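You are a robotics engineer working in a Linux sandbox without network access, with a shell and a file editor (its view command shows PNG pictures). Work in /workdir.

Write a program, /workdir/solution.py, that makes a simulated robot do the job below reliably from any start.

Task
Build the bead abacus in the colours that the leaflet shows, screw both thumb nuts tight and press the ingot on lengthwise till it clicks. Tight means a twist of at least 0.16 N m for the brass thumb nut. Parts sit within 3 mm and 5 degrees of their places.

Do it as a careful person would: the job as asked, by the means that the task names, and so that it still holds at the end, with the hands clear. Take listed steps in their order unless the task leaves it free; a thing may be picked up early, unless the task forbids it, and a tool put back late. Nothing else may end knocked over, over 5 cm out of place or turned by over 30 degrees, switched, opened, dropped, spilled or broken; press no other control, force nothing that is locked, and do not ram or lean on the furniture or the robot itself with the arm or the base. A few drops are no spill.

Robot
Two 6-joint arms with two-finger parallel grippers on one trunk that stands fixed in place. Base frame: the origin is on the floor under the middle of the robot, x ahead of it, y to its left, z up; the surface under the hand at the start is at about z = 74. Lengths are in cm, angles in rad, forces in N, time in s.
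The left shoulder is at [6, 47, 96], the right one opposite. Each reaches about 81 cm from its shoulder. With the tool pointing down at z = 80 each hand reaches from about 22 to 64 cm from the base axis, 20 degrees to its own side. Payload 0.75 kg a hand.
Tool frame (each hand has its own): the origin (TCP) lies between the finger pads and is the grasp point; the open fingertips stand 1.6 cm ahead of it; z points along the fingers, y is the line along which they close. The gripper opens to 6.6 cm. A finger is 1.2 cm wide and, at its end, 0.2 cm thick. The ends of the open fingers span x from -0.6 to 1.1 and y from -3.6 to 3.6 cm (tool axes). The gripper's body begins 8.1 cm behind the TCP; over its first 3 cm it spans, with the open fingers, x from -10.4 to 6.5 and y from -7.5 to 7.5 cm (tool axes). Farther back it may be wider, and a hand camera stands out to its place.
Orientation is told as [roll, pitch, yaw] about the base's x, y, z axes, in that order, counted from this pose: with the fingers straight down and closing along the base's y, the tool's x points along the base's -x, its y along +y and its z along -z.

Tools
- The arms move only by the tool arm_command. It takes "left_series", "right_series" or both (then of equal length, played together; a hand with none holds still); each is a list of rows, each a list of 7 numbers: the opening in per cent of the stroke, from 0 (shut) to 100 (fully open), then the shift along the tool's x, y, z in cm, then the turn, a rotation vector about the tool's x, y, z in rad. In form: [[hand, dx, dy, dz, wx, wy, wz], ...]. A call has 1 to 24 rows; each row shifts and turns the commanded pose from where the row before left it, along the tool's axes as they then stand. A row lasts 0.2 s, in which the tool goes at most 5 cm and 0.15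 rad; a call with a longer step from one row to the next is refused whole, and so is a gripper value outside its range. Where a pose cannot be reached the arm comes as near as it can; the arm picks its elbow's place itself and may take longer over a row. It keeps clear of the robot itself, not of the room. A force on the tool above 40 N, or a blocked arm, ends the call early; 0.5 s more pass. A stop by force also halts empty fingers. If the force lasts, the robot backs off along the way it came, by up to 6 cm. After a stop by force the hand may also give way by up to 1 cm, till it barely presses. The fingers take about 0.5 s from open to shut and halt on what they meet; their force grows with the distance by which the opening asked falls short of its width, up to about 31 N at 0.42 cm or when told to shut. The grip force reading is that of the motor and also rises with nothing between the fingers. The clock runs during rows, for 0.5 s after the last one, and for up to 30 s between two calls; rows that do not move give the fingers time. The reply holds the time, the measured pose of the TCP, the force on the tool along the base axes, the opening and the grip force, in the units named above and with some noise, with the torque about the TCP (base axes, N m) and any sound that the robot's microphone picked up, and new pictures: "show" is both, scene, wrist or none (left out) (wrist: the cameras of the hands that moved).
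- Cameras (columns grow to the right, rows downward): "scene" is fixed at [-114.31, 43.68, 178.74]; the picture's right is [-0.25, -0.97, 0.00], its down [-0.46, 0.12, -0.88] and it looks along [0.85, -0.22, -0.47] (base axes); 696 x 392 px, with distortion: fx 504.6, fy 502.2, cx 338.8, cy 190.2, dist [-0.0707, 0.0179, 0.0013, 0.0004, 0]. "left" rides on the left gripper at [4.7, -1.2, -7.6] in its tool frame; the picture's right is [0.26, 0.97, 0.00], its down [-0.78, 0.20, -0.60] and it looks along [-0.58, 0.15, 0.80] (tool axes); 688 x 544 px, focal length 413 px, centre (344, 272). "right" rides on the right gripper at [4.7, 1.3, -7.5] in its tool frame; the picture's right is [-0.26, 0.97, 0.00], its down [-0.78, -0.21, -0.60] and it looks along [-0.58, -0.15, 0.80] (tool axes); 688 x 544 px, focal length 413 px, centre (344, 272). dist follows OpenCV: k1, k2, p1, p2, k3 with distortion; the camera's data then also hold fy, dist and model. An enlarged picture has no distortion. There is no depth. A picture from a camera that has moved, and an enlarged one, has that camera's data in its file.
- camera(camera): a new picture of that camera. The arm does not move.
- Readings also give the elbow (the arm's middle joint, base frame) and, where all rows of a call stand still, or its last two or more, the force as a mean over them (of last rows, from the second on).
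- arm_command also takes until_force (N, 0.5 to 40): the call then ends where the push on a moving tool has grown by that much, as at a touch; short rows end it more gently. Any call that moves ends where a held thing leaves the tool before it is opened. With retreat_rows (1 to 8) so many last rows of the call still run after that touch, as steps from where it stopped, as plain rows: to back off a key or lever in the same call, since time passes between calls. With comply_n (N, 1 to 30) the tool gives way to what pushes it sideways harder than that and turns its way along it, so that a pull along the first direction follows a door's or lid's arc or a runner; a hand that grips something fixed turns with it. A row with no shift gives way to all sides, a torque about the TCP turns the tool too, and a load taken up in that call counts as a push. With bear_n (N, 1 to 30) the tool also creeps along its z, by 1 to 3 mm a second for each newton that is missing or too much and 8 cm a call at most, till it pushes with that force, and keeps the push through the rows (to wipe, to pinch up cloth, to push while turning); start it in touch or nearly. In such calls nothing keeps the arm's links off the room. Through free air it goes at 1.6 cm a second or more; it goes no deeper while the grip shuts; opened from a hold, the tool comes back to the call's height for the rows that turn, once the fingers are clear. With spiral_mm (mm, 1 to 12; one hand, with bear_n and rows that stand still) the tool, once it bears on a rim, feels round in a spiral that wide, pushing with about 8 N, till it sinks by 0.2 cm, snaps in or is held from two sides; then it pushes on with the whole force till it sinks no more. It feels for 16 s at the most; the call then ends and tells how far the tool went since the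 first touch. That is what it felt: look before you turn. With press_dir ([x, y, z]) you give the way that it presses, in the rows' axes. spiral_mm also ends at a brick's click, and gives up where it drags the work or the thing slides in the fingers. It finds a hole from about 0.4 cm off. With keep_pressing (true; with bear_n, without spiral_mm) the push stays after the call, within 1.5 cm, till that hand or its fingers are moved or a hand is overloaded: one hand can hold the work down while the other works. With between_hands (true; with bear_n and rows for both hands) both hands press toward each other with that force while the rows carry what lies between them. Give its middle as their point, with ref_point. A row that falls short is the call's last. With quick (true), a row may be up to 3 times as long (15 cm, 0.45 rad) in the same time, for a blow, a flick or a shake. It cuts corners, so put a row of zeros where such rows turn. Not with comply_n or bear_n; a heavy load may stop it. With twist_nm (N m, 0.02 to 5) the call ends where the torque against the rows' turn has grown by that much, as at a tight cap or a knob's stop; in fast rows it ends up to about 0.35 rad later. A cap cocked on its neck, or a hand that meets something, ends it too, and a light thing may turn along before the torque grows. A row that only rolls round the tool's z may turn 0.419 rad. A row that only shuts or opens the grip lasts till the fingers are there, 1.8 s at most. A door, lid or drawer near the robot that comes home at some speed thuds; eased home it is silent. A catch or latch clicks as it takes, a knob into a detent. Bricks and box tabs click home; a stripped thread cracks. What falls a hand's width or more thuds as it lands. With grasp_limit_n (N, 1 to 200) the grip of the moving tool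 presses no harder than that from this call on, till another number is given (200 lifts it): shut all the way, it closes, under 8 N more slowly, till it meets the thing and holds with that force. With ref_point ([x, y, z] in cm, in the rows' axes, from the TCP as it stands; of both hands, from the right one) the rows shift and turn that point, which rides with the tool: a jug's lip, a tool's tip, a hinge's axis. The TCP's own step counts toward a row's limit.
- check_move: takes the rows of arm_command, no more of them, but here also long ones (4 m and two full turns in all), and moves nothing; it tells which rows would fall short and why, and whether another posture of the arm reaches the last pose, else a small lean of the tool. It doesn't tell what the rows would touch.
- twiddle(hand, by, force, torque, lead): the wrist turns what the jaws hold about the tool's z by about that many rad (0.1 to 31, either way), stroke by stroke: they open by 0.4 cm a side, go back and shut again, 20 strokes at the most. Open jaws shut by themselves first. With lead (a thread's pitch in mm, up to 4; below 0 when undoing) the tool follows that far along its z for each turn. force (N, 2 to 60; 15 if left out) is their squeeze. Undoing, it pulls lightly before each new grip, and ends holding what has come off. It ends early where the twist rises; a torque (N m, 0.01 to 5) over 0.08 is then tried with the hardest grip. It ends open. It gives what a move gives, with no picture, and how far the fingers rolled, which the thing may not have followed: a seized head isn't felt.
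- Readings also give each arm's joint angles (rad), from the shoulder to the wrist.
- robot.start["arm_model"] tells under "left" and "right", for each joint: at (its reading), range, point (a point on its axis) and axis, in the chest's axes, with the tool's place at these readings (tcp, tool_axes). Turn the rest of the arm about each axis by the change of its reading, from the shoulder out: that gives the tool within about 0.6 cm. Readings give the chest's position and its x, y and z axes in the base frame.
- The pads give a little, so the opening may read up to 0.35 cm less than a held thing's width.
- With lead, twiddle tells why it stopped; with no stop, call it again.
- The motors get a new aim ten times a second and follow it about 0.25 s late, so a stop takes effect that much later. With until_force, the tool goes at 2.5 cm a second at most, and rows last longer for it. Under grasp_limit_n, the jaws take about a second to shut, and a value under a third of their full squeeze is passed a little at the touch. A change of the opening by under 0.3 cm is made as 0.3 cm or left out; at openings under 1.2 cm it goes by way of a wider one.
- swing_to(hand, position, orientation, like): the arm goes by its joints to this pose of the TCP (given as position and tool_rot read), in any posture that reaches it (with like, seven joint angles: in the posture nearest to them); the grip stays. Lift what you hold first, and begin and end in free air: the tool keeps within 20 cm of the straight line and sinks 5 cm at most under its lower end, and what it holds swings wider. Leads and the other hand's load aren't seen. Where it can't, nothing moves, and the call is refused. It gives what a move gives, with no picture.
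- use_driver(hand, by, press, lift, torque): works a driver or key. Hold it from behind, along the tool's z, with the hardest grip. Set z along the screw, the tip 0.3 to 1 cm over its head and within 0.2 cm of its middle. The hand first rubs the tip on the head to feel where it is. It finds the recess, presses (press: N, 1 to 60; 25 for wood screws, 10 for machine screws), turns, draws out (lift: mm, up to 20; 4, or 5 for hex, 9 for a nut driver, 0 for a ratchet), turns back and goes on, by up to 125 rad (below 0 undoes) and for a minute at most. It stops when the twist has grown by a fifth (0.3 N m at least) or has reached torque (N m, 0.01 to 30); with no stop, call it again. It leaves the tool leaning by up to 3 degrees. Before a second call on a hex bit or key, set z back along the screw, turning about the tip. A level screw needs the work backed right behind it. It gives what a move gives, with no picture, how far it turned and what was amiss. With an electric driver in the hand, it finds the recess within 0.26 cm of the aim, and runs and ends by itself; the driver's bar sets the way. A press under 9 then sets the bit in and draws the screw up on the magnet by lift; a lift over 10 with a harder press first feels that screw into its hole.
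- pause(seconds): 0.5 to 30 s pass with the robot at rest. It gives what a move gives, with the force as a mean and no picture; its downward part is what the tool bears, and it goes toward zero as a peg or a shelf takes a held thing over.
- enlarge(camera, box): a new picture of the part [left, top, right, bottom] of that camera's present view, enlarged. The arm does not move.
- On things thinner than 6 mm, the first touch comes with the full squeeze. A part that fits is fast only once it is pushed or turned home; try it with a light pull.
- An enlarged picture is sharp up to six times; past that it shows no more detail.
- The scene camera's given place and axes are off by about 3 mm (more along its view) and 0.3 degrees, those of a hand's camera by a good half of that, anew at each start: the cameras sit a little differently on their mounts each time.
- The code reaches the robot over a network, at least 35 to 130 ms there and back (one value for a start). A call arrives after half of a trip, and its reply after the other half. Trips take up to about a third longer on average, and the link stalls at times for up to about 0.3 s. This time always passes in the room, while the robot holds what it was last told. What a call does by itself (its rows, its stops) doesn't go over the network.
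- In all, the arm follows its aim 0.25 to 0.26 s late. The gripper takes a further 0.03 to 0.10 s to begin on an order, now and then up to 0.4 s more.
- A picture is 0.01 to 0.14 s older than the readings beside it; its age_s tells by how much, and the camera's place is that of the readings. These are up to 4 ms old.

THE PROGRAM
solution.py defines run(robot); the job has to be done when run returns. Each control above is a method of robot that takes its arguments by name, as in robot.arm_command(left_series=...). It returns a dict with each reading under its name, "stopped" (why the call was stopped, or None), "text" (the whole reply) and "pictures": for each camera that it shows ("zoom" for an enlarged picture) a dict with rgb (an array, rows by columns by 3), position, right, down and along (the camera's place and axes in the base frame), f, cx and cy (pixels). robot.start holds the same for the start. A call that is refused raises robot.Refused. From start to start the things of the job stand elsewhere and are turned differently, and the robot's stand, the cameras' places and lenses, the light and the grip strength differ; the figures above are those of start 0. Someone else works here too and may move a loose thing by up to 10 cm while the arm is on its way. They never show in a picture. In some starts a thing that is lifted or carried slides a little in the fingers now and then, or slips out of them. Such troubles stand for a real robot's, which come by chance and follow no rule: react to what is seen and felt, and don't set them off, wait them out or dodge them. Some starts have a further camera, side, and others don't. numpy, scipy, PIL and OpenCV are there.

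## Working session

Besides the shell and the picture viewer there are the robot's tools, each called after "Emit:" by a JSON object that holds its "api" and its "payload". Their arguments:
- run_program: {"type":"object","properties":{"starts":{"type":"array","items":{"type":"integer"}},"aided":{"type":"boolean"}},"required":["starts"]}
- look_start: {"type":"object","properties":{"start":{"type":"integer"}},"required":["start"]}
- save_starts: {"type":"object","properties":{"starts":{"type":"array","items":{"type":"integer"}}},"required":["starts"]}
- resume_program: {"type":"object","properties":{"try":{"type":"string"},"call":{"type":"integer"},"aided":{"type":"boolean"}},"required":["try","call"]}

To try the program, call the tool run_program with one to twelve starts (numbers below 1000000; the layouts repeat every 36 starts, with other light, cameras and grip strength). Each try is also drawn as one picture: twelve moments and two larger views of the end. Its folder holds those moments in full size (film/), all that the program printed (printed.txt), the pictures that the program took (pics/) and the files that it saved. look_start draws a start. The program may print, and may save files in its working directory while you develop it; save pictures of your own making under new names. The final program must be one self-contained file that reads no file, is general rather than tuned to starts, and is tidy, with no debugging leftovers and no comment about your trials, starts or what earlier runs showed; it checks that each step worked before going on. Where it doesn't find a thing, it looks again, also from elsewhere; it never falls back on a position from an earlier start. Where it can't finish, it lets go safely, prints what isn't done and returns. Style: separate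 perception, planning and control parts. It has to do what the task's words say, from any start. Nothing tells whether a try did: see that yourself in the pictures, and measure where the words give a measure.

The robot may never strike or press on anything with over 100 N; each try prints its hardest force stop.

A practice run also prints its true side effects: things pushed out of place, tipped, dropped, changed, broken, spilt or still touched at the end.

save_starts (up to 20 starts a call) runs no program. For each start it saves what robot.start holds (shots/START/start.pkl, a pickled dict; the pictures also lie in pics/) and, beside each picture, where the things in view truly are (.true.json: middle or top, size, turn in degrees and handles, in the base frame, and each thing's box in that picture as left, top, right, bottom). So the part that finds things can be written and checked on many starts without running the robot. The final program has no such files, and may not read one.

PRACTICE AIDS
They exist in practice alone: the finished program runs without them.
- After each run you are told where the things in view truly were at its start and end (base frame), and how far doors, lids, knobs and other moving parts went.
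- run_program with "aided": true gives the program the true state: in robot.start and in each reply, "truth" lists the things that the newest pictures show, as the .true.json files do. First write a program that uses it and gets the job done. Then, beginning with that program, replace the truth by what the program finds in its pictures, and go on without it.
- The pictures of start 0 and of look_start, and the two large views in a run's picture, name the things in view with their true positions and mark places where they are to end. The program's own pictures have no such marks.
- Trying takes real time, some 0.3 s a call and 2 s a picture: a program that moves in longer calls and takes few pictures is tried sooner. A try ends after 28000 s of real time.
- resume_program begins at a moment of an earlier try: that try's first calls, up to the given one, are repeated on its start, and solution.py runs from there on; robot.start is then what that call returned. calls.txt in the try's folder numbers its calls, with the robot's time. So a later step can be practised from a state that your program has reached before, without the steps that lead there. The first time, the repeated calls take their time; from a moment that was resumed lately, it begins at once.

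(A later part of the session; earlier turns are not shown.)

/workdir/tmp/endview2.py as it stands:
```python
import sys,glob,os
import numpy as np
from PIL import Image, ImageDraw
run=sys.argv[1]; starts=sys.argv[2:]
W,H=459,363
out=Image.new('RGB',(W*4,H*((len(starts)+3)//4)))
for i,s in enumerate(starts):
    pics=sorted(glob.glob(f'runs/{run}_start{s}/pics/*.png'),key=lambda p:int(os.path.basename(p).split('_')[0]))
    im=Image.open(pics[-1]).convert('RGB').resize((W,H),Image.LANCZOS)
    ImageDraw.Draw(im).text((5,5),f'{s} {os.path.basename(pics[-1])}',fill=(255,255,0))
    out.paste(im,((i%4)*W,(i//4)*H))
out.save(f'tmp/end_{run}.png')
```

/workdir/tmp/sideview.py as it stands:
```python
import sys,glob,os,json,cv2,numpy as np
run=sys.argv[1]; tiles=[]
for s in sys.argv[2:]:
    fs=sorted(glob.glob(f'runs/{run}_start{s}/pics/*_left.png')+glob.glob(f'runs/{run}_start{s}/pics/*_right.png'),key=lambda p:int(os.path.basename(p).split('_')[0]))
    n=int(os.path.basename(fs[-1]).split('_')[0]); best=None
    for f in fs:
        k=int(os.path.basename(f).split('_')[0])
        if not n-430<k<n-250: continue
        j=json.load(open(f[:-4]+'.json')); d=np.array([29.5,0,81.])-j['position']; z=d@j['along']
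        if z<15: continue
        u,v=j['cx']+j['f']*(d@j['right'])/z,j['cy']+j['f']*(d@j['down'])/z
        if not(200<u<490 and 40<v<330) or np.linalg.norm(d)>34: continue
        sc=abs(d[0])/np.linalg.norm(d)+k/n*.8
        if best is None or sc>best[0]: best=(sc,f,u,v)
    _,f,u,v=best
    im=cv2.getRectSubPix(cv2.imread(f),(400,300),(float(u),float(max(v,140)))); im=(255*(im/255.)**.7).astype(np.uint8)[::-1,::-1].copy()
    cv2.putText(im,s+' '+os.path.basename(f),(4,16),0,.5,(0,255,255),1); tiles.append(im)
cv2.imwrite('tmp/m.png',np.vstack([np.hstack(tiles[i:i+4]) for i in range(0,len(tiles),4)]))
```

Emit:
{"api": "run_program", "payload": {"starts": [620906,252726,959788,702824,254305,828588,658466,302560,265258,379987,303419,795638]}}

```text
start 620906: the program ran to its end; ended at 1320 s after 774 calls; force stops 0; side effects: none; picture: runs/042_start620906/film.png
truly, at the start (base frame, cm): abacus foot middle [41.4, 6.5, 82.7], turned -88.0 degrees; abacus bead middle [41.4, 32.4, 74.8], turned 122.0 degrees; abacus bead middle [22.5, 22.1, 74.8], turned 100.0 degrees; abacus bead middle [30.8, 13.5, 74.8], turned 76.0 degrees; abacus bead middle [55.4, 12.7, 74.8], turned -5.0 degrees; abacus bead middle [28.5, 19.0, 74.8], turned 156.0 degrees; abacus bead middle [39.5, -15.3, 74.8], turned 51.0 degrees; abacus bead middle [32.5, 24.5, 74.8], turned 159.0 degrees; abacus bead middle [49.8, 13.8, 74.8], turned -143.0 degrees; abacus bead middle [34.2, 39.5, 74.8], turned -12.0 degrees; abacus bead middle [29.6, -0.8, 74.8], turned 44.0 degrees; abacus bead middle [31.6, 7.9, 74.8], turned 112.0 degrees; abacus bead middle [33.6, -11.5, 74.8], turned 6.0 degrees; abacus bead middle [51.8, 1.4, 74.8], turned 37.0 degrees; abacus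 bead middle [49.5, -25.5, 74.8], turned 67.0 degrees; abacus bead middle [22.7, 6.6, 74.8], turned -10.0 degrees
truly, at the end (base frame, cm): abacus foot middle [27.6, 0.4, 82.7], turned -104.0 degrees; abacus bead middle [28.6, 4.7, 82.0], turned 101.0 degrees; abacus bead middle [27.6, 0.4, 82.0], turned -170.0 degrees; abacus bead middle [27.5, 0.4, 78.8], turned -179.0 degrees; abacus bead middle [28.6, 4.7, 78.8], turned -48.0 degrees; abacus bead middle [26.5, -3.9, 82.0], turned -155.0 degrees; abacus bead middle [27.5, 0.4, 80.4], turned 70.0 degrees; abacus bead middle [28.6, 4.7, 80.4], turned 148.0 degrees; abacus bead middle [26.5, -3.9, 78.8], turned -180.0 degrees; abacus bead middle [26.5, -3.9, 80.4], turned -155.0 degrees; abacus bead middle [26.5, -3.9, 77.2], turned 103.0 degrees; abacus bead middle [27.6, 0.4, 77.2], turned 126.0 degrees; abacus bead middle [28.6, 4.6, 77.2], turned -37.0 degrees; abacus bead middle [26.5, -3.9, 86.6], turned 8.0 degrees; abacus bead middle [27.6, 0.4, 86.6], turned 99.0 degrees; abacus bead middle [28.6, 4.6, 86.6], turned 84.0 degrees
Setback: the yellow part isn't where it was
A nut is tight at 0.210 N m after 6.17 turns.
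A nut is tight at 0.210 N m after 6.13 turns.
The ingot has clicked.
The abacus is built.

start 252726: the program ran to its end; ended at 1318 s after 806 calls; force stops 0; side effects: none; picture: runs/042_start252726/film.png
truly, at the start (base frame, cm): abacus foot middle [45.8, -7.8, 82.7], turned -90.0 degrees; abacus bead middle [53.7, 16.5, 74.8], turned 20.0 degrees; abacus bead middle [66.4, 17.7, 74.8], turned 89.0 degrees; abacus bead middle [38.2, -10.3, 74.8], turned -66.0 degrees; abacus bead middle [32.7, -25.3, 74.8], turned -163.0 degrees; abacus bead middle [25.6, 17.1, 74.8], turned 34.0 degrees; abacus bead middle [55.0, -18.5, 74.8], turned -141.0 degrees; abacus bead middle [37.5, 5.3, 74.8], turned -125.0 degrees; abacus bead middle [34.8, -4.9, 74.8], turned 177.0 degrees; abacus bead middle [52.9, 7.8, 74.8], turned 27.0 degrees; abacus bead middle [26.9, -11.8, 74.8], turned -127.0 degrees; abacus bead middle [28.1, -34.9, 74.8], turned 165.0 degrees; abacus bead middle [40.2, -39.0, 74.8], turned 139.0 degrees; abacus bead middle [31.1, 6.2, 74.8], turned -19.0 degrees; abacus bead middle [32.1, -47.6, 74.8], turned -127.0 degrees; abacus bead middle [60.8, -4.6, 74.8], turned -49.0 degrees
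truly, at the end (base frame, cm): abacus foot middle [27.6, 0.1, 82.7], turned -91.0 degrees; abacus bead middle [27.6, 4.5, 77.2], turned -12.0 degrees; abacus bead middle [27.6, 0.0, 82.0], turned 50.0 degrees; abacus bead middle [27.6, 0.0, 78.8], turned -40.0 degrees; abacus bead middle [27.6, 0.0, 80.4], turned -130.0 degrees; abacus bead middle [27.6, 4.4, 78.8], turned -96.0 degrees; abacus bead middle [27.5, -4.4, 80.4], turned -156.0 degrees; abacus bead middle [27.5, 0.1, 77.2], turned 8.0 degrees; abacus bead middle [27.6, 4.4, 82.0], turned -115.0 degrees; abacus bead middle [27.6, 4.4, 80.4], turned -50.0 degrees; abacus bead middle [27.5, -4.4, 82.0], turned 174.0 degrees; abacus bead middle [27.7, 4.4, 86.6], turned -1.0 degrees; abacus bead middle [27.5, -4.3, 86.6], turned -39.0 degrees; abacus bead middle [27.6, 0.1, 86.6], turned -38.0 degrees; abacus beam middle [27.6, 0.0, 85.2], turned 89.0 degrees; abacus top rail middle [27.5, 0.0, 89.9], turned -91.0 degrees
Setback: the yellow part isn't where it was
A nut is tight at 0.210 N m after 6.19 turns.
A nut is tight at 0.195 N m after 6.43 turns.
The ingot has clicked.
The abacus is built.

start 959788: the program ran to its end; ended at 2009 s after 1265 calls; force stops 0; side effects: none; picture: runs/042_start959788/film.png
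truly, at the start (base frame, cm): abacus foot middle [35.9, 0.9, 82.7], turned -89.0 degrees; abacus bead middle [26.8, 11.5, 74.8], turned 178.0 degrees; abacus bead middle [52.8, 23.9, 74.8], turned -111.0 degrees; abacus bead middle [50.8, -15.0, 74.8], turned 87.0 degrees; abacus bead middle [23.0, -3.1, 74.8], turned -94.0 degrees; abacus bead middle [29.4, -20.1, 74.8], turned -146.0 degrees; abacus bead middle [21.7, 35.0, 74.8], turned -121.0 degrees; abacus bead middle [34.1, 29.0, 74.8], turned 80.0 degrees; abacus bead middle [28.4, 22.9, 74.8], turned -16.0 degrees; abacus bead middle [27.6, -14.2, 74.8], turned 139.0 degrees; abacus bead middle [24.2, -25.4, 74.8], turned -170.0 degrees; abacus bead middle [37.0, -22.2, 74.8], turned -65.0 degrees; abacus bead middle [48.1, 32.9, 74.8], turned -73.0 degrees; abacus bead middle [24.7, 5.8, 74.8], turned 110.0 degrees; abacus bead middle [48.4, 17.4, 74.8], turned 32.0 degrees; abacus beam middle [51.3, 2.7, 74.6], turned -81.0 degrees
truly, at the end (base frame, cm): abacus foot middle [29.2, 1.4, 82.7], turned -107.0 degrees; abacus bead middle [30.5, 5.6, 82.0], turned -111.0 degrees; abacus bead middle [29.2, 1.4, 77.2], turned -36.0 degrees; abacus bead middle [30.5, 5.6, 77.2], turned -107.0 degrees; abacus bead middle [27.9, -2.9, 78.8], turned 117.0 degrees; abacus bead middle [27.9, -2.9, 77.2], turned -158.0 degrees; abacus bead middle [30.5, 5.6, 78.8], turned 180.0 degrees; abacus bead middle [29.2, 1.3, 82.0], turned -18.0 degrees; abacus bead middle [29.2, 1.3, 80.4], turned 23.0 degrees; abacus bead middle [30.5, 5.6, 80.4], turned -35.0 degrees; abacus bead middle [27.9, -2.9, 82.0], turned 139.0 degrees; abacus bead middle [27.9, -2.9, 80.4], turned 94.0 degrees; abacus bead middle [29.2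, 1.3, 78.8], turned 7.0 degrees; abacus bead middle [29.2, 1.4, 86.6], turned -102.0 degrees; abacus bead middle [28.0, -2.8, 86.6], turned 171.0 degrees; abacus bead middle [30.5, 5.5, 86.6], turned 4.0 degrees
Setback: a part slipped out of the right hand
Setback: the nut part doesn't go on its pin
A nut is tight at 0.210 N m after 6.17 turns.
Setback: the nut part doesn't go on its pin
Setback: the nut part doesn't go on its pin
Setback: a part slipped out of the right hand
Setback: the nut part doesn't go on its pin
Setback: the nut part doesn't go on its pin
Setback: the nut part doesn't go on its pin
Setback: the nut part doesn't go on its pin
Not done: the thumb nuts, the ingot

start 702824: the program ran to its end; ended at 1379 s after 841 calls; force stops 0; side effects: none; picture: runs/042_start702824/film.png
truly, at the start (base frame, cm): abacus foot middle [38.9, -2.5, 82.7], turned -92.0 degrees; abacus bead middle [30.9, -9.4, 74.8], turned 174.0 degrees; abacus bead middle [26.2, -2.2, 74.8], turned 174.0 degrees; abacus bead middle [53.7, 21.3, 74.8], turned -71.0 degrees; abacus bead middle [31.6, -30.9, 74.8], turned 174.0 degrees; abacus bead middle [37.9, 26.2, 74.8], turned -115.0 degrees; abacus bead middle [51.9, -5.4, 74.8], turned -89.0 degrees; abacus bead middle [47.5, 2.1, 74.8], turned -109.0 degrees; abacus bead middle [30.3, 29.0, 74.8], turned -20.0 degrees; abacus bead middle [33.2, 20.6, 74.8], turned 27.0 degrees; abacus bead middle [55.7, -25.0, 74.8], turned -135.0 degrees; abacus bead middle [39.1, -28.7, 74.8], turned -168.0 degrees; abacus bead middle [30.3, -19.6, 74.8], turned 175.0 degrees; abacus bead middle [21.6, 33.9, 74.8], turned -69.0 degrees; abacus beam middle [43.7, 20.9, 74.6], turned -91.0 degrees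; abacus top rail middle [48.0, -24.6, 74.7], turned -89.0 degrees
truly, at the end (base frame, cm): abacus foot middle [29.8, -0.4, 82.7], turned -83.0 degrees; abacus bead middle [29.4, 4.0, 82.0], turned 125.0 degrees; abacus bead middle [29.8, -0.4, 82.0], turned -30.0 degrees; abacus bead middle [29.4, 4.0, 77.2], turned -112.0 degrees; abacus bead middle [29.9, -0.4, 80.4], turned -145.0 degrees; abacus bead middle [30.3, -4.8, 78.8], turned -67.0 degrees; abacus bead middle [29.9, -0.4, 77.2], turned -135.0 degrees; abacus bead middle [29.4, 4.0, 78.8], turned -59.0 degrees; abacus bead middle [29.4, 4.0, 80.4], turned -10.0 degrees; abacus bead middle [29.9, -0.4, 78.8], turned -100.0 degrees; abacus bead middle [30.4, -4.8, 80.4], turned -149.0 degrees; abacus bead middle [30.3, -4.8, 82.0], turned -179.0 degrees; abacus bead middle [30.4, -4.8, 86.6], turned 27.0 degrees; abacus bead middle [29.3, 4.0, 86.6], turned 21.0 degrees; abacus bead middle [29.8, -0.4, 86.6], turned -45.0 degrees; abacus beam middle [29.8, -0.4, 85.2], turned -83.0 degrees
Setback: the yellow part isn't where it was
A nut is tight at 0.210 N m after 6.11 turns.
A nut is tight at 0.210 N m after 6.20 turns.
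The ingot has clicked.
The abacus is built.

start 254305: the program ran to its end; ended at 1313 s after 820 calls; force stops 0; side effects: none; picture: runs/042_start254305/film.png
truly, at the start (base frame, cm): abacus foot middle [41.3, -5.4, 82.7], turned -92.0 degrees; abacus bead middle [38.6, 34.0, 74.8], turned -132.0 degrees; abacus bead middle [46.5, 14.3, 74.8], turned 159.0 degrees; abacus bead middle [26.5, 5.3, 74.8], turned 142.0 degrees; abacus bead middle [48.6, 2.2, 74.8], turned 91.0 degrees; abacus bead middle [41.1, 9.9, 74.8], turned -34.0 degrees; abacus bead middle [59.4, -11.3, 74.8], turned -158.0 degrees; abacus bead middle [29.5, -10.7, 74.8], turned -88.0 degrees; abacus bead middle [51.3, 19.8, 74.8], turned 142.0 degrees; abacus bead middle [33.3, 1.1, 74.8], turned 48.0 degrees; abacus bead middle [56.3, -25.3, 74.8], turned 138.0 degrees; abacus bead middle [30.9, 14.4, 74.8], turned -100.0 degrees; abacus bead middle [28.0, -19.0, 74.8], turned -62.0 degrees; abacus bead middle [20.9, 18.6, 74.8], turned -127.0 degrees; abacus bead middle [33.1, -33.8, 74.8], turned 69.0 degrees; abacus bead middle [27.3, 34.0, 74.8], turned -169.0 degrees
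truly, at the end (base frame, cm): abacus foot middle [29.8, -0.3, 82.7], turned -79.0 degrees; abacus bead middle [28.9, 4.0, 82.0], turned -171.0 degrees; abacus bead middle [29.7, -0.3, 77.2], turned 139.0 degrees; abacus bead middle [30.6, -4.6, 77.2], turned -169.0 degrees; abacus bead middle [29.7, -0.3, 80.4], turned 148.0 degrees; abacus bead middle [28.8, 4.0, 77.2], turned -11.0 degrees; abacus bead middle [30.6, -4.6, 78.8], turned -117.0 degrees; abacus bead middle [28.8, 4.0, 80.4], turned -26.0 degrees; abacus bead middle [28.9, 4.0, 78.8], turned 108.0 degrees; abacus bead middle [30.6, -4.6, 80.4], turned -179.0 degrees; abacus bead middle [29.7, -0.3, 78.8], turned 175.0 degrees; abacus bead middle [29.7, -0.3, 82.0], turned -92.0 degrees; abacus bead middle [30.6, -4.6, 82.0], turned -54.0 degrees; abacus bead middle [30.6, -4.6, 86.6], turned -28.0 degrees; abacus bead middle [29.8, -0.3, 86.6], turned 106.0 degrees; abacus bead middle [28.9, 4.0, 86.6], turned 124.0 degrees
Setback: the white part isn't where it was
A nut is tight at 0.210 N m after 6.24 turns.
A nut is tight at 0.210 N m after 6.12 turns.
The ingot has clicked.
The abacus is built.

start 828588: the program ran to its end; ended at 1400 s after 868 calls; force stops 0; side effects: none; picture: runs/042_start828588/film.png
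truly, at the start (base frame, cm): abacus foot middle [52.0, -4.7, 82.7], turned 2.0 degrees; abacus bead middle [55.9, 5.9, 74.8], turned 165.0 degrees; abacus bead middle [33.0, -8.1, 74.8], turned 125.0 degrees; abacus bead middle [60.8, 13.2, 74.8], turned 93.0 degrees; abacus bead middle [26.2, -9.1, 74.8], turned -95.0 degrees; abacus bead middle [38.1, 30.5, 74.8], turned 106.0 degrees; abacus bead middle [35.6, -2.4, 74.8], turned -8.0 degrees; abacus bead middle [62.8, 20.7, 74.8], turned -138.0 degrees; abacus bead middle [29.4, 9.5, 74.8], turned 25.0 degrees; abacus bead middle [30.1, 1.0, 74.8], turned 87.0 degrees; abacus bead middle [39.0, 5.8, 74.8], turned 121.0 degrees; abacus bead middle [34.2, -21.3, 74.8], turned -108.0 degrees; abacus bead middle [66.5, -22.3, 74.8], turned 15.0 degrees; abacus bead middle [25.1, 2.4, 74.8], turned 15.0 degrees; abacus bead middle [39.8, -13.3, 74.8], turned 11.0 degrees; abacus bead middle [33.6, 24.7, 74.8], turned 137.0 degrees
truly, at the end (base frame, cm): abacus foot middle [27.9, 0.8, 82.7], turned 88.0 degrees; abacus bead middle [27.7, -3.6, 82.0], turned 128.0 degrees; abacus bead middle [28.0, 5.2, 80.4], turned 89.0 degrees; abacus bead middle [27.7, -3.6, 77.2], turned 45.0 degrees; abacus bead middle [27.8, 0.7, 80.4], turned -30.0 degrees; abacus bead middle [27.8, 0.8, 78.8], turned 43.0 degrees; abacus bead middle [28.0, 5.2, 78.8], turned 44.0 degrees; abacus bead middle [27.8, 0.8, 77.2], turned 178.0 degrees; abacus bead middle [27.7, -3.7, 78.8], turned 46.0 degrees; abacus bead middle [27.7, -3.6, 80.4], turned 71.0 degrees; abacus bead middle [28.0, 5.1, 77.2], turned 103.0 degrees; abacus bead middle [27.8, 0.7, 82.0], turned -91.0 degrees; abacus bead middle [28.0, 5.2, 82.0], turned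 57.0 degrees; abacus bead middle [27.7, -3.6, 86.6], turned -48.0 degrees; abacus bead middle [27.9, 0.8, 86.6], turned 53.0 degrees; abacus bead middle [28.0, 5.1, 86.6], turned 106.0 degrees
Setback: the fingers didn't close on the white
A nut is tight at 0.195 N m after 6.43 turns.
Setback: the left hand doesn't get to where it should
A nut is tight at 0.210 N m after 6.15 turns.
The ingot has clicked.
The abacus is built.

start 658466: the program ran to its end; ended at 1334 s after 800 calls; force stops 0; side effects: none; picture: runs/042_start658466/film.png
truly, at the start (base frame, cm): abacus foot middle [38.6, -10.6, 82.7], turned 72.0 degrees; abacus bead middle [49.2, 33.4, 74.8], turned -168.0 degrees; abacus bead middle [43.4, 30.3, 74.8], turned 7.0 degrees; abacus bead middle [30.9, 36.2, 74.8], turned -176.0 degrees; abacus bead middle [27.1, -5.6, 74.8], turned -107.0 degrees; abacus bead middle [28.6, 2.5, 74.8], turned -177.0 degrees; abacus bead middle [25.3, -26.9, 74.8], turned 98.0 degrees; abacus bead middle [34.5, 11.1, 74.8], turned -74.0 degrees; abacus bead middle [32.6, 30.0, 74.8], turned -15.0 degrees; abacus bead middle [55.0, 4.1, 74.8], turned 89.0 degrees; abacus bead middle [26.8, -35.9, 74.8], turned -82.0 degrees; abacus bead middle [34.3, -28.4, 74.8], turned 106.0 degrees; abacus bead middle [24.0, 9.6, 74.8], turned 142.0 degrees; abacus bead middle [51.7, -17.3, 74.8], turned -2.0 degrees; abacus bead middle [53.1, -25.9, 74.8], turned -70.0 degrees; abacus bead middle [25.4, 35.6, 74.8], turned 14.0 degrees
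truly, at the end (base frame, cm): abacus foot middle [30.7, -0.2, 82.7], turned 89.0 degrees; abacus bead middle [30.8, 4.2, 77.2], turned -158.0 degrees; abacus bead middle [30.7, 4.2, 80.4], turned -79.0 degrees; abacus bead middle [30.7, 4.2, 82.0], turned 154.0 degrees; abacus bead middle [30.7, -4.6, 78.8], turned -99.0 degrees; abacus bead middle [30.7, -0.2, 78.8], turned -128.0 degrees; abacus bead middle [30.7, -0.2, 80.4], turned -151.0 degrees; abacus bead middle [30.7, -0.2, 77.2], turned -83.0 degrees; abacus bead middle [30.8, 4.2, 78.8], turned -16.0 degrees; abacus bead middle [30.7, -0.2, 82.0], turned 74.0 degrees; abacus bead middle [30.7, -4.6, 82.0], turned -53.0 degrees; abacus bead middle [30.7, -4.6, 80.4], turned 126.0 degrees; abacus bead middle [30.7, -4.6, 77.2], turned -39.0 degrees; abacus bead middle [30.6, -4.6, 86.6], turned 27.0 degrees; abacus bead middle [30.7, -0.2, 86.6], turned -42.0 degrees; abacus bead middle [30.8, 4.2, 86.6], turned -79.0 degrees
A nut is tight at 0.210 N m after 6.24 turns.
A nut is tight at 0.210 N m after 6.27 turns.
The ingot has clicked.
The abacus is built.

start 302560: the program ran to its end; ended at 1216 s after 764 calls; force stops 0; side effects: none; picture: runs/042_start302560/film.png
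truly, at the start (base frame, cm): abacus foot middle [46.0, 2.0, 82.7], turned -90.0 degrees; abacus bead middle [33.9, 38.1, 74.8], turned 60.0 degrees; abacus bead middle [40.7, 39.0, 74.8], turned -2.0 degrees; abacus bead middle [39.1, 23.5, 74.8], turned 65.0 degrees; abacus bead middle [47.0, -21.6, 74.8], turned 10.0 degrees; abacus bead middle [33.8, 13.1, 74.8], turned -119.0 degrees; abacus bead middle [39.5, -29.3, 74.8], turned 180.0 degrees; abacus bead middle [26.6, 36.6, 74.8], turned 74.0 degrees; abacus bead middle [29.2, 28.9, 74.8], turned -174.0 degrees; abacus bead middle [28.5, 23.6, 74.8], turned -109.0 degrees; abacus bead middle [25.3, -16.7, 74.8], turned -155.0 degrees; abacus bead middle [36.2, -0.3, 74.8], turned 88.0 degrees; abacus bead middle [54.2, 11.4, 74.8], turned -128.0 degrees; abacus bead middle [45.8, 17.9, 74.8], turned -177.0 degrees; abacus bead middle [58.8, 1.9, 74.8], turned 139.0 degrees; abacus bead middle [58.5, 18.2, 74.8], turned 106.0 degrees
truly, at the end (base frame, cm): abacus foot middle [28.3, 0.3, 82.7], turned -83.0 degrees; abacus bead middle [27.7, 4.6, 82.0], turned 7.0 degrees; abacus bead middle [27.7, 4.6, 80.4], turned -56.0 degrees; abacus bead middle [28.8, -4.1, 78.8], turned 30.0 degrees; abacus bead middle [28.3, 0.3, 80.4], turned -141.0 degrees; abacus bead middle [28.3, 0.3, 82.0], turned 39.0 degrees; abacus bead middle [27.7, 4.6, 78.8], turned -180.0 degrees; abacus bead middle [28.8, -4.1, 80.4], turned -46.0 degrees; abacus bead middle [28.8, -4.1, 82.0], turned 134.0 degrees; abacus bead middle [27.7, 4.6, 77.2], turned -165.0 degrees; abacus beam middle [28.2, 0.2, 85.2], turned 97.0 degrees; abacus top rail middle [28.2, 0.2, 89.9], turned -83.0 degrees; brass thumb nut middle [27.2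, 8.5, 91.7], turned 6.0 degrees; brass thumb nut middle [29.3, -8.0, 91.7], turned -95.0 degrees; lucky ingot middle [28.3, 0.3, 91.8], turned -82.0 degrees
Setback: the red part isn't where it was
A nut is tight at 0.210 N m after 6.17 turns.
A nut is tight at 0.210 N m after 6.16 turns.
The ingot has clicked.
The abacus is built.

start 265258: the program ran to its end; ended at 1268 s after 767 calls; force stops 0; side effects: none; picture: runs/042_start265258/film.png
truly, at the start (base frame, cm): abacus foot middle [41.0, 2.0, 82.7], turned -90.0 degrees; abacus bead middle [28.8, 24.8, 74.8], turned 0.0 degrees; abacus bead middle [30.9, 2.5, 74.8], turned 171.0 degrees; abacus bead middle [20.4, 2.8, 74.8], turned 98.0 degrees; abacus bead middle [38.5, -16.7, 74.8], turned 74.0 degrees; abacus bead middle [59.2, 25.2, 74.8], turned 104.0 degrees; abacus bead middle [56.3, -3.4, 74.8], turned 112.0 degrees; abacus bead middle [33.9, 33.1, 74.8], turned -170.0 degrees; abacus bead middle [25.3, 35.2, 74.8], turned -128.0 degrees; abacus bead middle [25.8, 8.8, 74.8], turned 52.0 degrees; abacus bead middle [25.9, -8.0, 74.8], turned 173.0 degrees; abacus bead middle [50.9, -26.2, 74.8], turned -25.0 degrees; abacus bead middle [46.6, -15.6, 74.8], turned -107.0 degrees; abacus bead middle [42.7, 24.3, 74.8], turned -177.0 degrees; abacus bead middle [35.1, -28.6, 74.8], turned -126.0 degrees; abacus bead middle [53.4, 8.9, 74.8], turned -113.0 degrees
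truly, at the end (base frame, cm): abacus foot middle [28.6, 0.3, 82.7], turned -95.0 degrees; abacus bead middle [28.2, -4.0, 82.0], turned -109.0 degrees; abacus bead middle [28.2, -4.0, 80.4], turned 166.0 degrees; abacus bead middle [28.6, 0.3, 78.8], turned -28.0 degrees; abacus bead middle [28.2, -4.1, 78.8], turned 121.0 degrees; abacus bead middle [28.9, 4.7, 82.0], turned 137.0 degrees; abacus bead middle [28.9, 4.7, 78.8], turned 123.0 degrees; abacus bead middle [28.5, 0.4, 82.0], turned 140.0 degrees; abacus bead middle [28.6, 0.3, 80.4], turned 122.0 degrees; abacus bead middle [28.9, 4.7, 80.4], turned 92.0 degrees; abacus bead middle [28.9, 4.7, 77.2], turned -143.0 degrees; abacus bead middle [28.6, 0.3, 77.2], turned 0.0 degrees; abacus bead middle [28.2, -4.1, 77.2], turned -104.0 degrees; abacus bead middle [28.2, -4.0, 86.6], turned -165.0 degrees; abacus bead middle [28.5, 0.4, 86.6], turned -88.0 degrees; abacus bead middle [28.9, 4.7, 86.6], turned -133.0 degrees
A nut is tight at 0.210 N m after 6.16 turns.
A nut is tight at 0.210 N m after 6.12 turns.
The ingot has clicked.
The abacus is built.

start 379987: the program ran to its end; ended at 1287 s after 809 calls; force stops 0; side effects: none; picture: runs/042_start379987/film.png
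truly, at the start (base frame, cm): abacus foot middle [53.0, -15.7, 82.7], turned -85.0 degrees; abacus bead middle [45.9, 0.7, 74.8], turned 75.0 degrees; abacus bead middle [53.2, 0.9, 74.8], turned 131.0 degrees; abacus bead middle [31.4, 11.7, 74.8], turned -130.0 degrees; abacus bead middle [64.6, -13.1, 74.8], turned 147.0 degrees; abacus bead middle [52.7, 13.1, 74.8], turned 67.0 degrees; abacus bead middle [42.6, -18.5, 74.8], turned 87.0 degrees; abacus bead middle [42.1, 20.2, 74.8], turned 118.0 degrees; abacus bead middle [38.0, 3.6, 74.8], turned -161.0 degrees; abacus bead middle [41.7, 31.0, 74.8], turned 95.0 degrees; abacus bead middle [26.6, -26.6, 74.8], turned 134.0 degrees; abacus bead middle [38.3, -2.5, 74.8], turned -101.0 degrees; abacus bead middle [64.0, -27.1, 74.8], turned 77.0 degrees; abacus bead middle [39.6, -9.2, 74.8], turned -18.0 degrees; abacus bead middle [47.5, -34.3, 74.8], turned -97.0 degrees; abacus bead middle [30.0, 21.8, 74.8], turned 68.0 degrees
truly, at the end (base frame, cm): abacus foot middle [26.4, 0.3, 82.7], turned -92.0 degrees; abacus bead middle [26.5, 4.7, 77.2], turned 82.0 degrees; abacus bead middle [26.6, 4.7, 80.4], turned 159.0 degrees; abacus bead middle [26.2, -4.1, 82.0], turned -100.0 degrees; abacus bead middle [26.4, 0.2, 80.4], turned 172.0 degrees; abacus bead middle [26.5, 4.7, 82.0], turned 38.0 degrees; abacus bead middle [26.5, 4.7, 78.8], turned 116.0 degrees; abacus bead middle [26.3, -4.2, 80.4], turned 82.0 degrees; abacus bead middle [26.3, -4.2, 78.8], turned -161.0 degrees; abacus bead middle [26.4, 0.3, 82.0], turned 5.0 degrees; abacus bead middle [26.5, 0.3, 78.8], turned 142.0 degrees; abacus bead middle [26.4, 0.2, 77.2], turned -88.0 degrees; abacus bead middle [26.3, -4.2,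 77.2], turned 127.0 degrees; abacus bead middle [26.2, -4.1, 86.6], turned -21.0 degrees; abacus bead middle [26.4, 0.2, 86.6], turned -25.0 degrees; abacus bead middle [26.6, 4.7, 86.6], turned 54.0 degrees
Setback: the green part isn't where it was
A nut is tight at 0.210 N m after 6.07 turns.
A nut is tight at 0.210 N m after 6.24 turns.
The ingot has clicked.
The abacus is built.

start 303419: the program ran to its end; ended at 1422 s after 853 calls; force stops 0; side effects: none; picture: runs/042_start303419/film.png
truly, at the start (base frame, cm): abacus foot middle [43.9, 24.2, 82.7], turned -83.0 degrees; abacus bead middle [23.3, 29.1, 74.8], turned 132.0 degrees; abacus bead middle [24.2, 18.4, 74.8], turned -49.0 degrees; abacus bead middle [56.1, 18.3, 74.8], turned -75.0 degrees; abacus bead middle [38.6, -2.5, 74.8], turned -174.0 degrees; abacus bead middle [53.8, 31.7, 74.8], turned -53.0 degrees; abacus bead middle [44.8, -6.2, 74.8], turned 179.0 degrees; abacus bead middle [22.7, 38.3, 74.8], turned -113.0 degrees; abacus bead middle [34.1, 31.5, 74.8], turned -158.0 degrees; abacus bead middle [25.5, 47.0, 74.8], turned 4.0 degrees; abacus bead middle [32.9, 3.6, 74.8], turned -9.0 degrees; abacus bead middle [31.4, -13.0, 74.8], turned 89.0 degrees; abacus bead middle [28.8, -3.2, 74.8], turned -164.0 degrees; abacus bead middle [20.1, -2.1, 74.8], turned -22.0 degrees; abacus bead middle [39.0, -21.7, 74.8], turned 104.0 degrees; abacus bead middle [30.0, 19.2, 74.8], turned 13.0 degrees
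truly, at the end (base frame, cm): abacus foot middle [27.5, 0.7, 82.7], turned -105.0 degrees; abacus bead middle [26.5, -3.6, 82.0], turned -137.0 degrees; abacus bead middle [26.5, -3.5, 77.2], turned -146.0 degrees; abacus bead middle [26.5, -3.5, 78.8], turned 158.0 degrees; abacus bead middle [27.6, 0.7, 80.4], turned 179.0 degrees; abacus bead middle [26.5, -3.5, 80.4], turned -22.0 degrees; abacus bead middle [28.7, 5.0, 78.8], turned -162.0 degrees; abacus bead middle [28.6, 5.0, 80.4], turned -79.0 degrees; abacus bead middle [27.5, 0.7, 78.8], turned -20.0 degrees; abacus bead middle [27.6, 0.7, 82.0], turned 89.0 degrees; abacus bead middle [28.6, 5.0, 82.0], turned -134.0 degrees; abacus bead middle [26.4, -3.5, 86.6], turned -141.0 degrees; abacus bead middle [28.6, 5.0, 86.6], turned 75.0 degrees; abacus bead middle [27.5, 0.7, 86.6], turned -7.0 degrees; abacus beam middle [27.5, 0.7, 85.2], turned -105.0 degrees; abacus top rail middle [27.5, 0.8, 89.9], turned -104.0 degrees
Setback: a part slipped out of the left hand
A nut is tight at 0.210 N m after 6.15 turns.
Setback: a part slipped out of the right hand
A nut is tight at 0.210 N m after 6.21 turns.
The ingot has clicked.
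The abacus is built.

start 795638: the program ran to its end; ended at 1342 s after 836 calls; force stops 0; side effects: none; picture: runs/042_start795638/film.png
truly, at the start (base frame, cm): abacus foot middle [44.3, 8.6, 82.7], turned -91.0 degrees; abacus bead middle [30.1, 3.6, 74.8], turned -127.0 degrees; abacus bead middle [37.9, 31.4, 74.8], turned -2.0 degrees; abacus bead middle [56.7, -13.7, 74.8], turned -168.0 degrees; abacus bead middle [41.5, 23.4, 74.8], turned -38.0 degrees; abacus bead middle [54.7, 2.5, 74.8], turned 71.0 degrees; abacus bead middle [56.7, 24.3, 74.8], turned 134.0 degrees; abacus bead middle [31.2, 12.3, 74.8], turned 177.0 degrees; abacus bead middle [28.1, -13.0, 74.8], turned -30.0 degrees; abacus bead middle [53.8, 10.7, 74.8], turned 68.0 degrees; abacus bead middle [35.2, 21.5, 74.8], turned 123.0 degrees; abacus beam middle [47.7, 32.7, 74.6], turned -88.0 degrees; abacus top rail middle [44.0, -25.1, 74.7], turned 178.0 degrees; brass thumb nut middle [37.0, 36.4, 75.1], turned -134.0 degrees; brass thumb nut middle [34.9, -7.0, 75.1], turned 19.0 degrees; lucky ingot middle [32.2, -19.0, 75.2], turned 93.0 degrees
truly, at the end (base frame, cm): abacus foot middle [27.3, 0.2, 82.7], turned -103.0 degrees; abacus bead middle [26.3, -4.1, 82.0], turned -126.0 degrees; abacus bead middle [28.4, 4.5, 80.4], turned 3.0 degrees; abacus bead middle [28.4, 4.5, 82.0], turned 37.0 degrees; abacus bead middle [28.4, 4.5, 78.8], turned -141.0 degrees; abacus bead middle [28.4, 4.6, 77.2], turned -20.0 degrees; abacus bead middle [26.4, -4.1, 78.8], turned 59.0 degrees; abacus bead middle [27.4, 0.2, 82.0], turned -13.0 degrees; abacus bead middle [27.4, 0.2, 80.4], turned -165.0 degrees; abacus bead middle [27.4, 0.2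, 77.2], turned 86.0 degrees; abacus bead middle [27.4, 0.3, 78.8], turned -170.0 degrees; abacus bead middle [26.4, -4.0, 80.4], turned -139.0 degrees; abacus bead middle [26.3, -4.1, 77.2], turned 19.0 degrees; abacus bead middle [28.4, 4.5, 86.6], turned -12.0 degrees; abacus bead middle [26.3, -4.0, 86.6], turned 99.0 degrees; abacus bead middle [27.4, 0.2, 86.6], turned 115.0 degrees
Setback: the white part isn't where it was
A nut is tight at 0.210 N m after 6.19 turns.
Setback: a part slipped out of the left hand
A nut is tight at 0.210 N m after 6.26 turns.
The ingot has clicked.
The abacus is built.
```

```bash
cd /workdir && cmp solution.py snap/final_v3c.py && echo same && ls runs | tail -15 && cat runs/042_start959788/printed.txt
```

```text
same
040_start802644
040_start891689
040_start937033
042_start252726
042_start254305
042_start265258
042_start302560
042_start303419
042_start379987
042_start620906
042_start658466
042_start702824
042_start795638
042_start828588
042_start959788
Setback: a part slipped out of the right hand
Setback: the nut part doesn't go on its pin
A nut is tight at 0.210 N m after 6.17 turns.
Setback: the nut part doesn't go on its pin
Setback: the nut part doesn't go on its pin
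Setback: a part slipped out of the right hand
Setback: the nut part doesn't go on its pin
Setback: the nut part doesn't go on its pin
Setback: the nut part doesn't go on its pin
Setback: the nut part doesn't go on its pin
Not done: the thumb nuts, the ingot
```

```bash
cd /workdir && python3 tmp/endview2.py 042 620906 252726 959788 702824 254305 828588 658466 302560 265258 379987 303419 795638; python3 tmp/sideview.py 042 620906 252726 959788 702824 254305 828588 658466 302560 265258 379987 303419 795638; ls runs/042_start959788 runs/042_start959788/film; ls runs/042_start959788/pics | wc -l
```

```text
runs/042_start959788:
calls.txt
film
film.png
pics
printed.txt
solution.py

runs/042_start959788/film:
00_0s.png
01_49s.png
02_119s.png
03_184s.png
04_302s.png
05_465s.png
06_708s.png
07_922s.png
08_1141s.png
09_1335s.png
10_1648s.png
11_2009s.png
708
```

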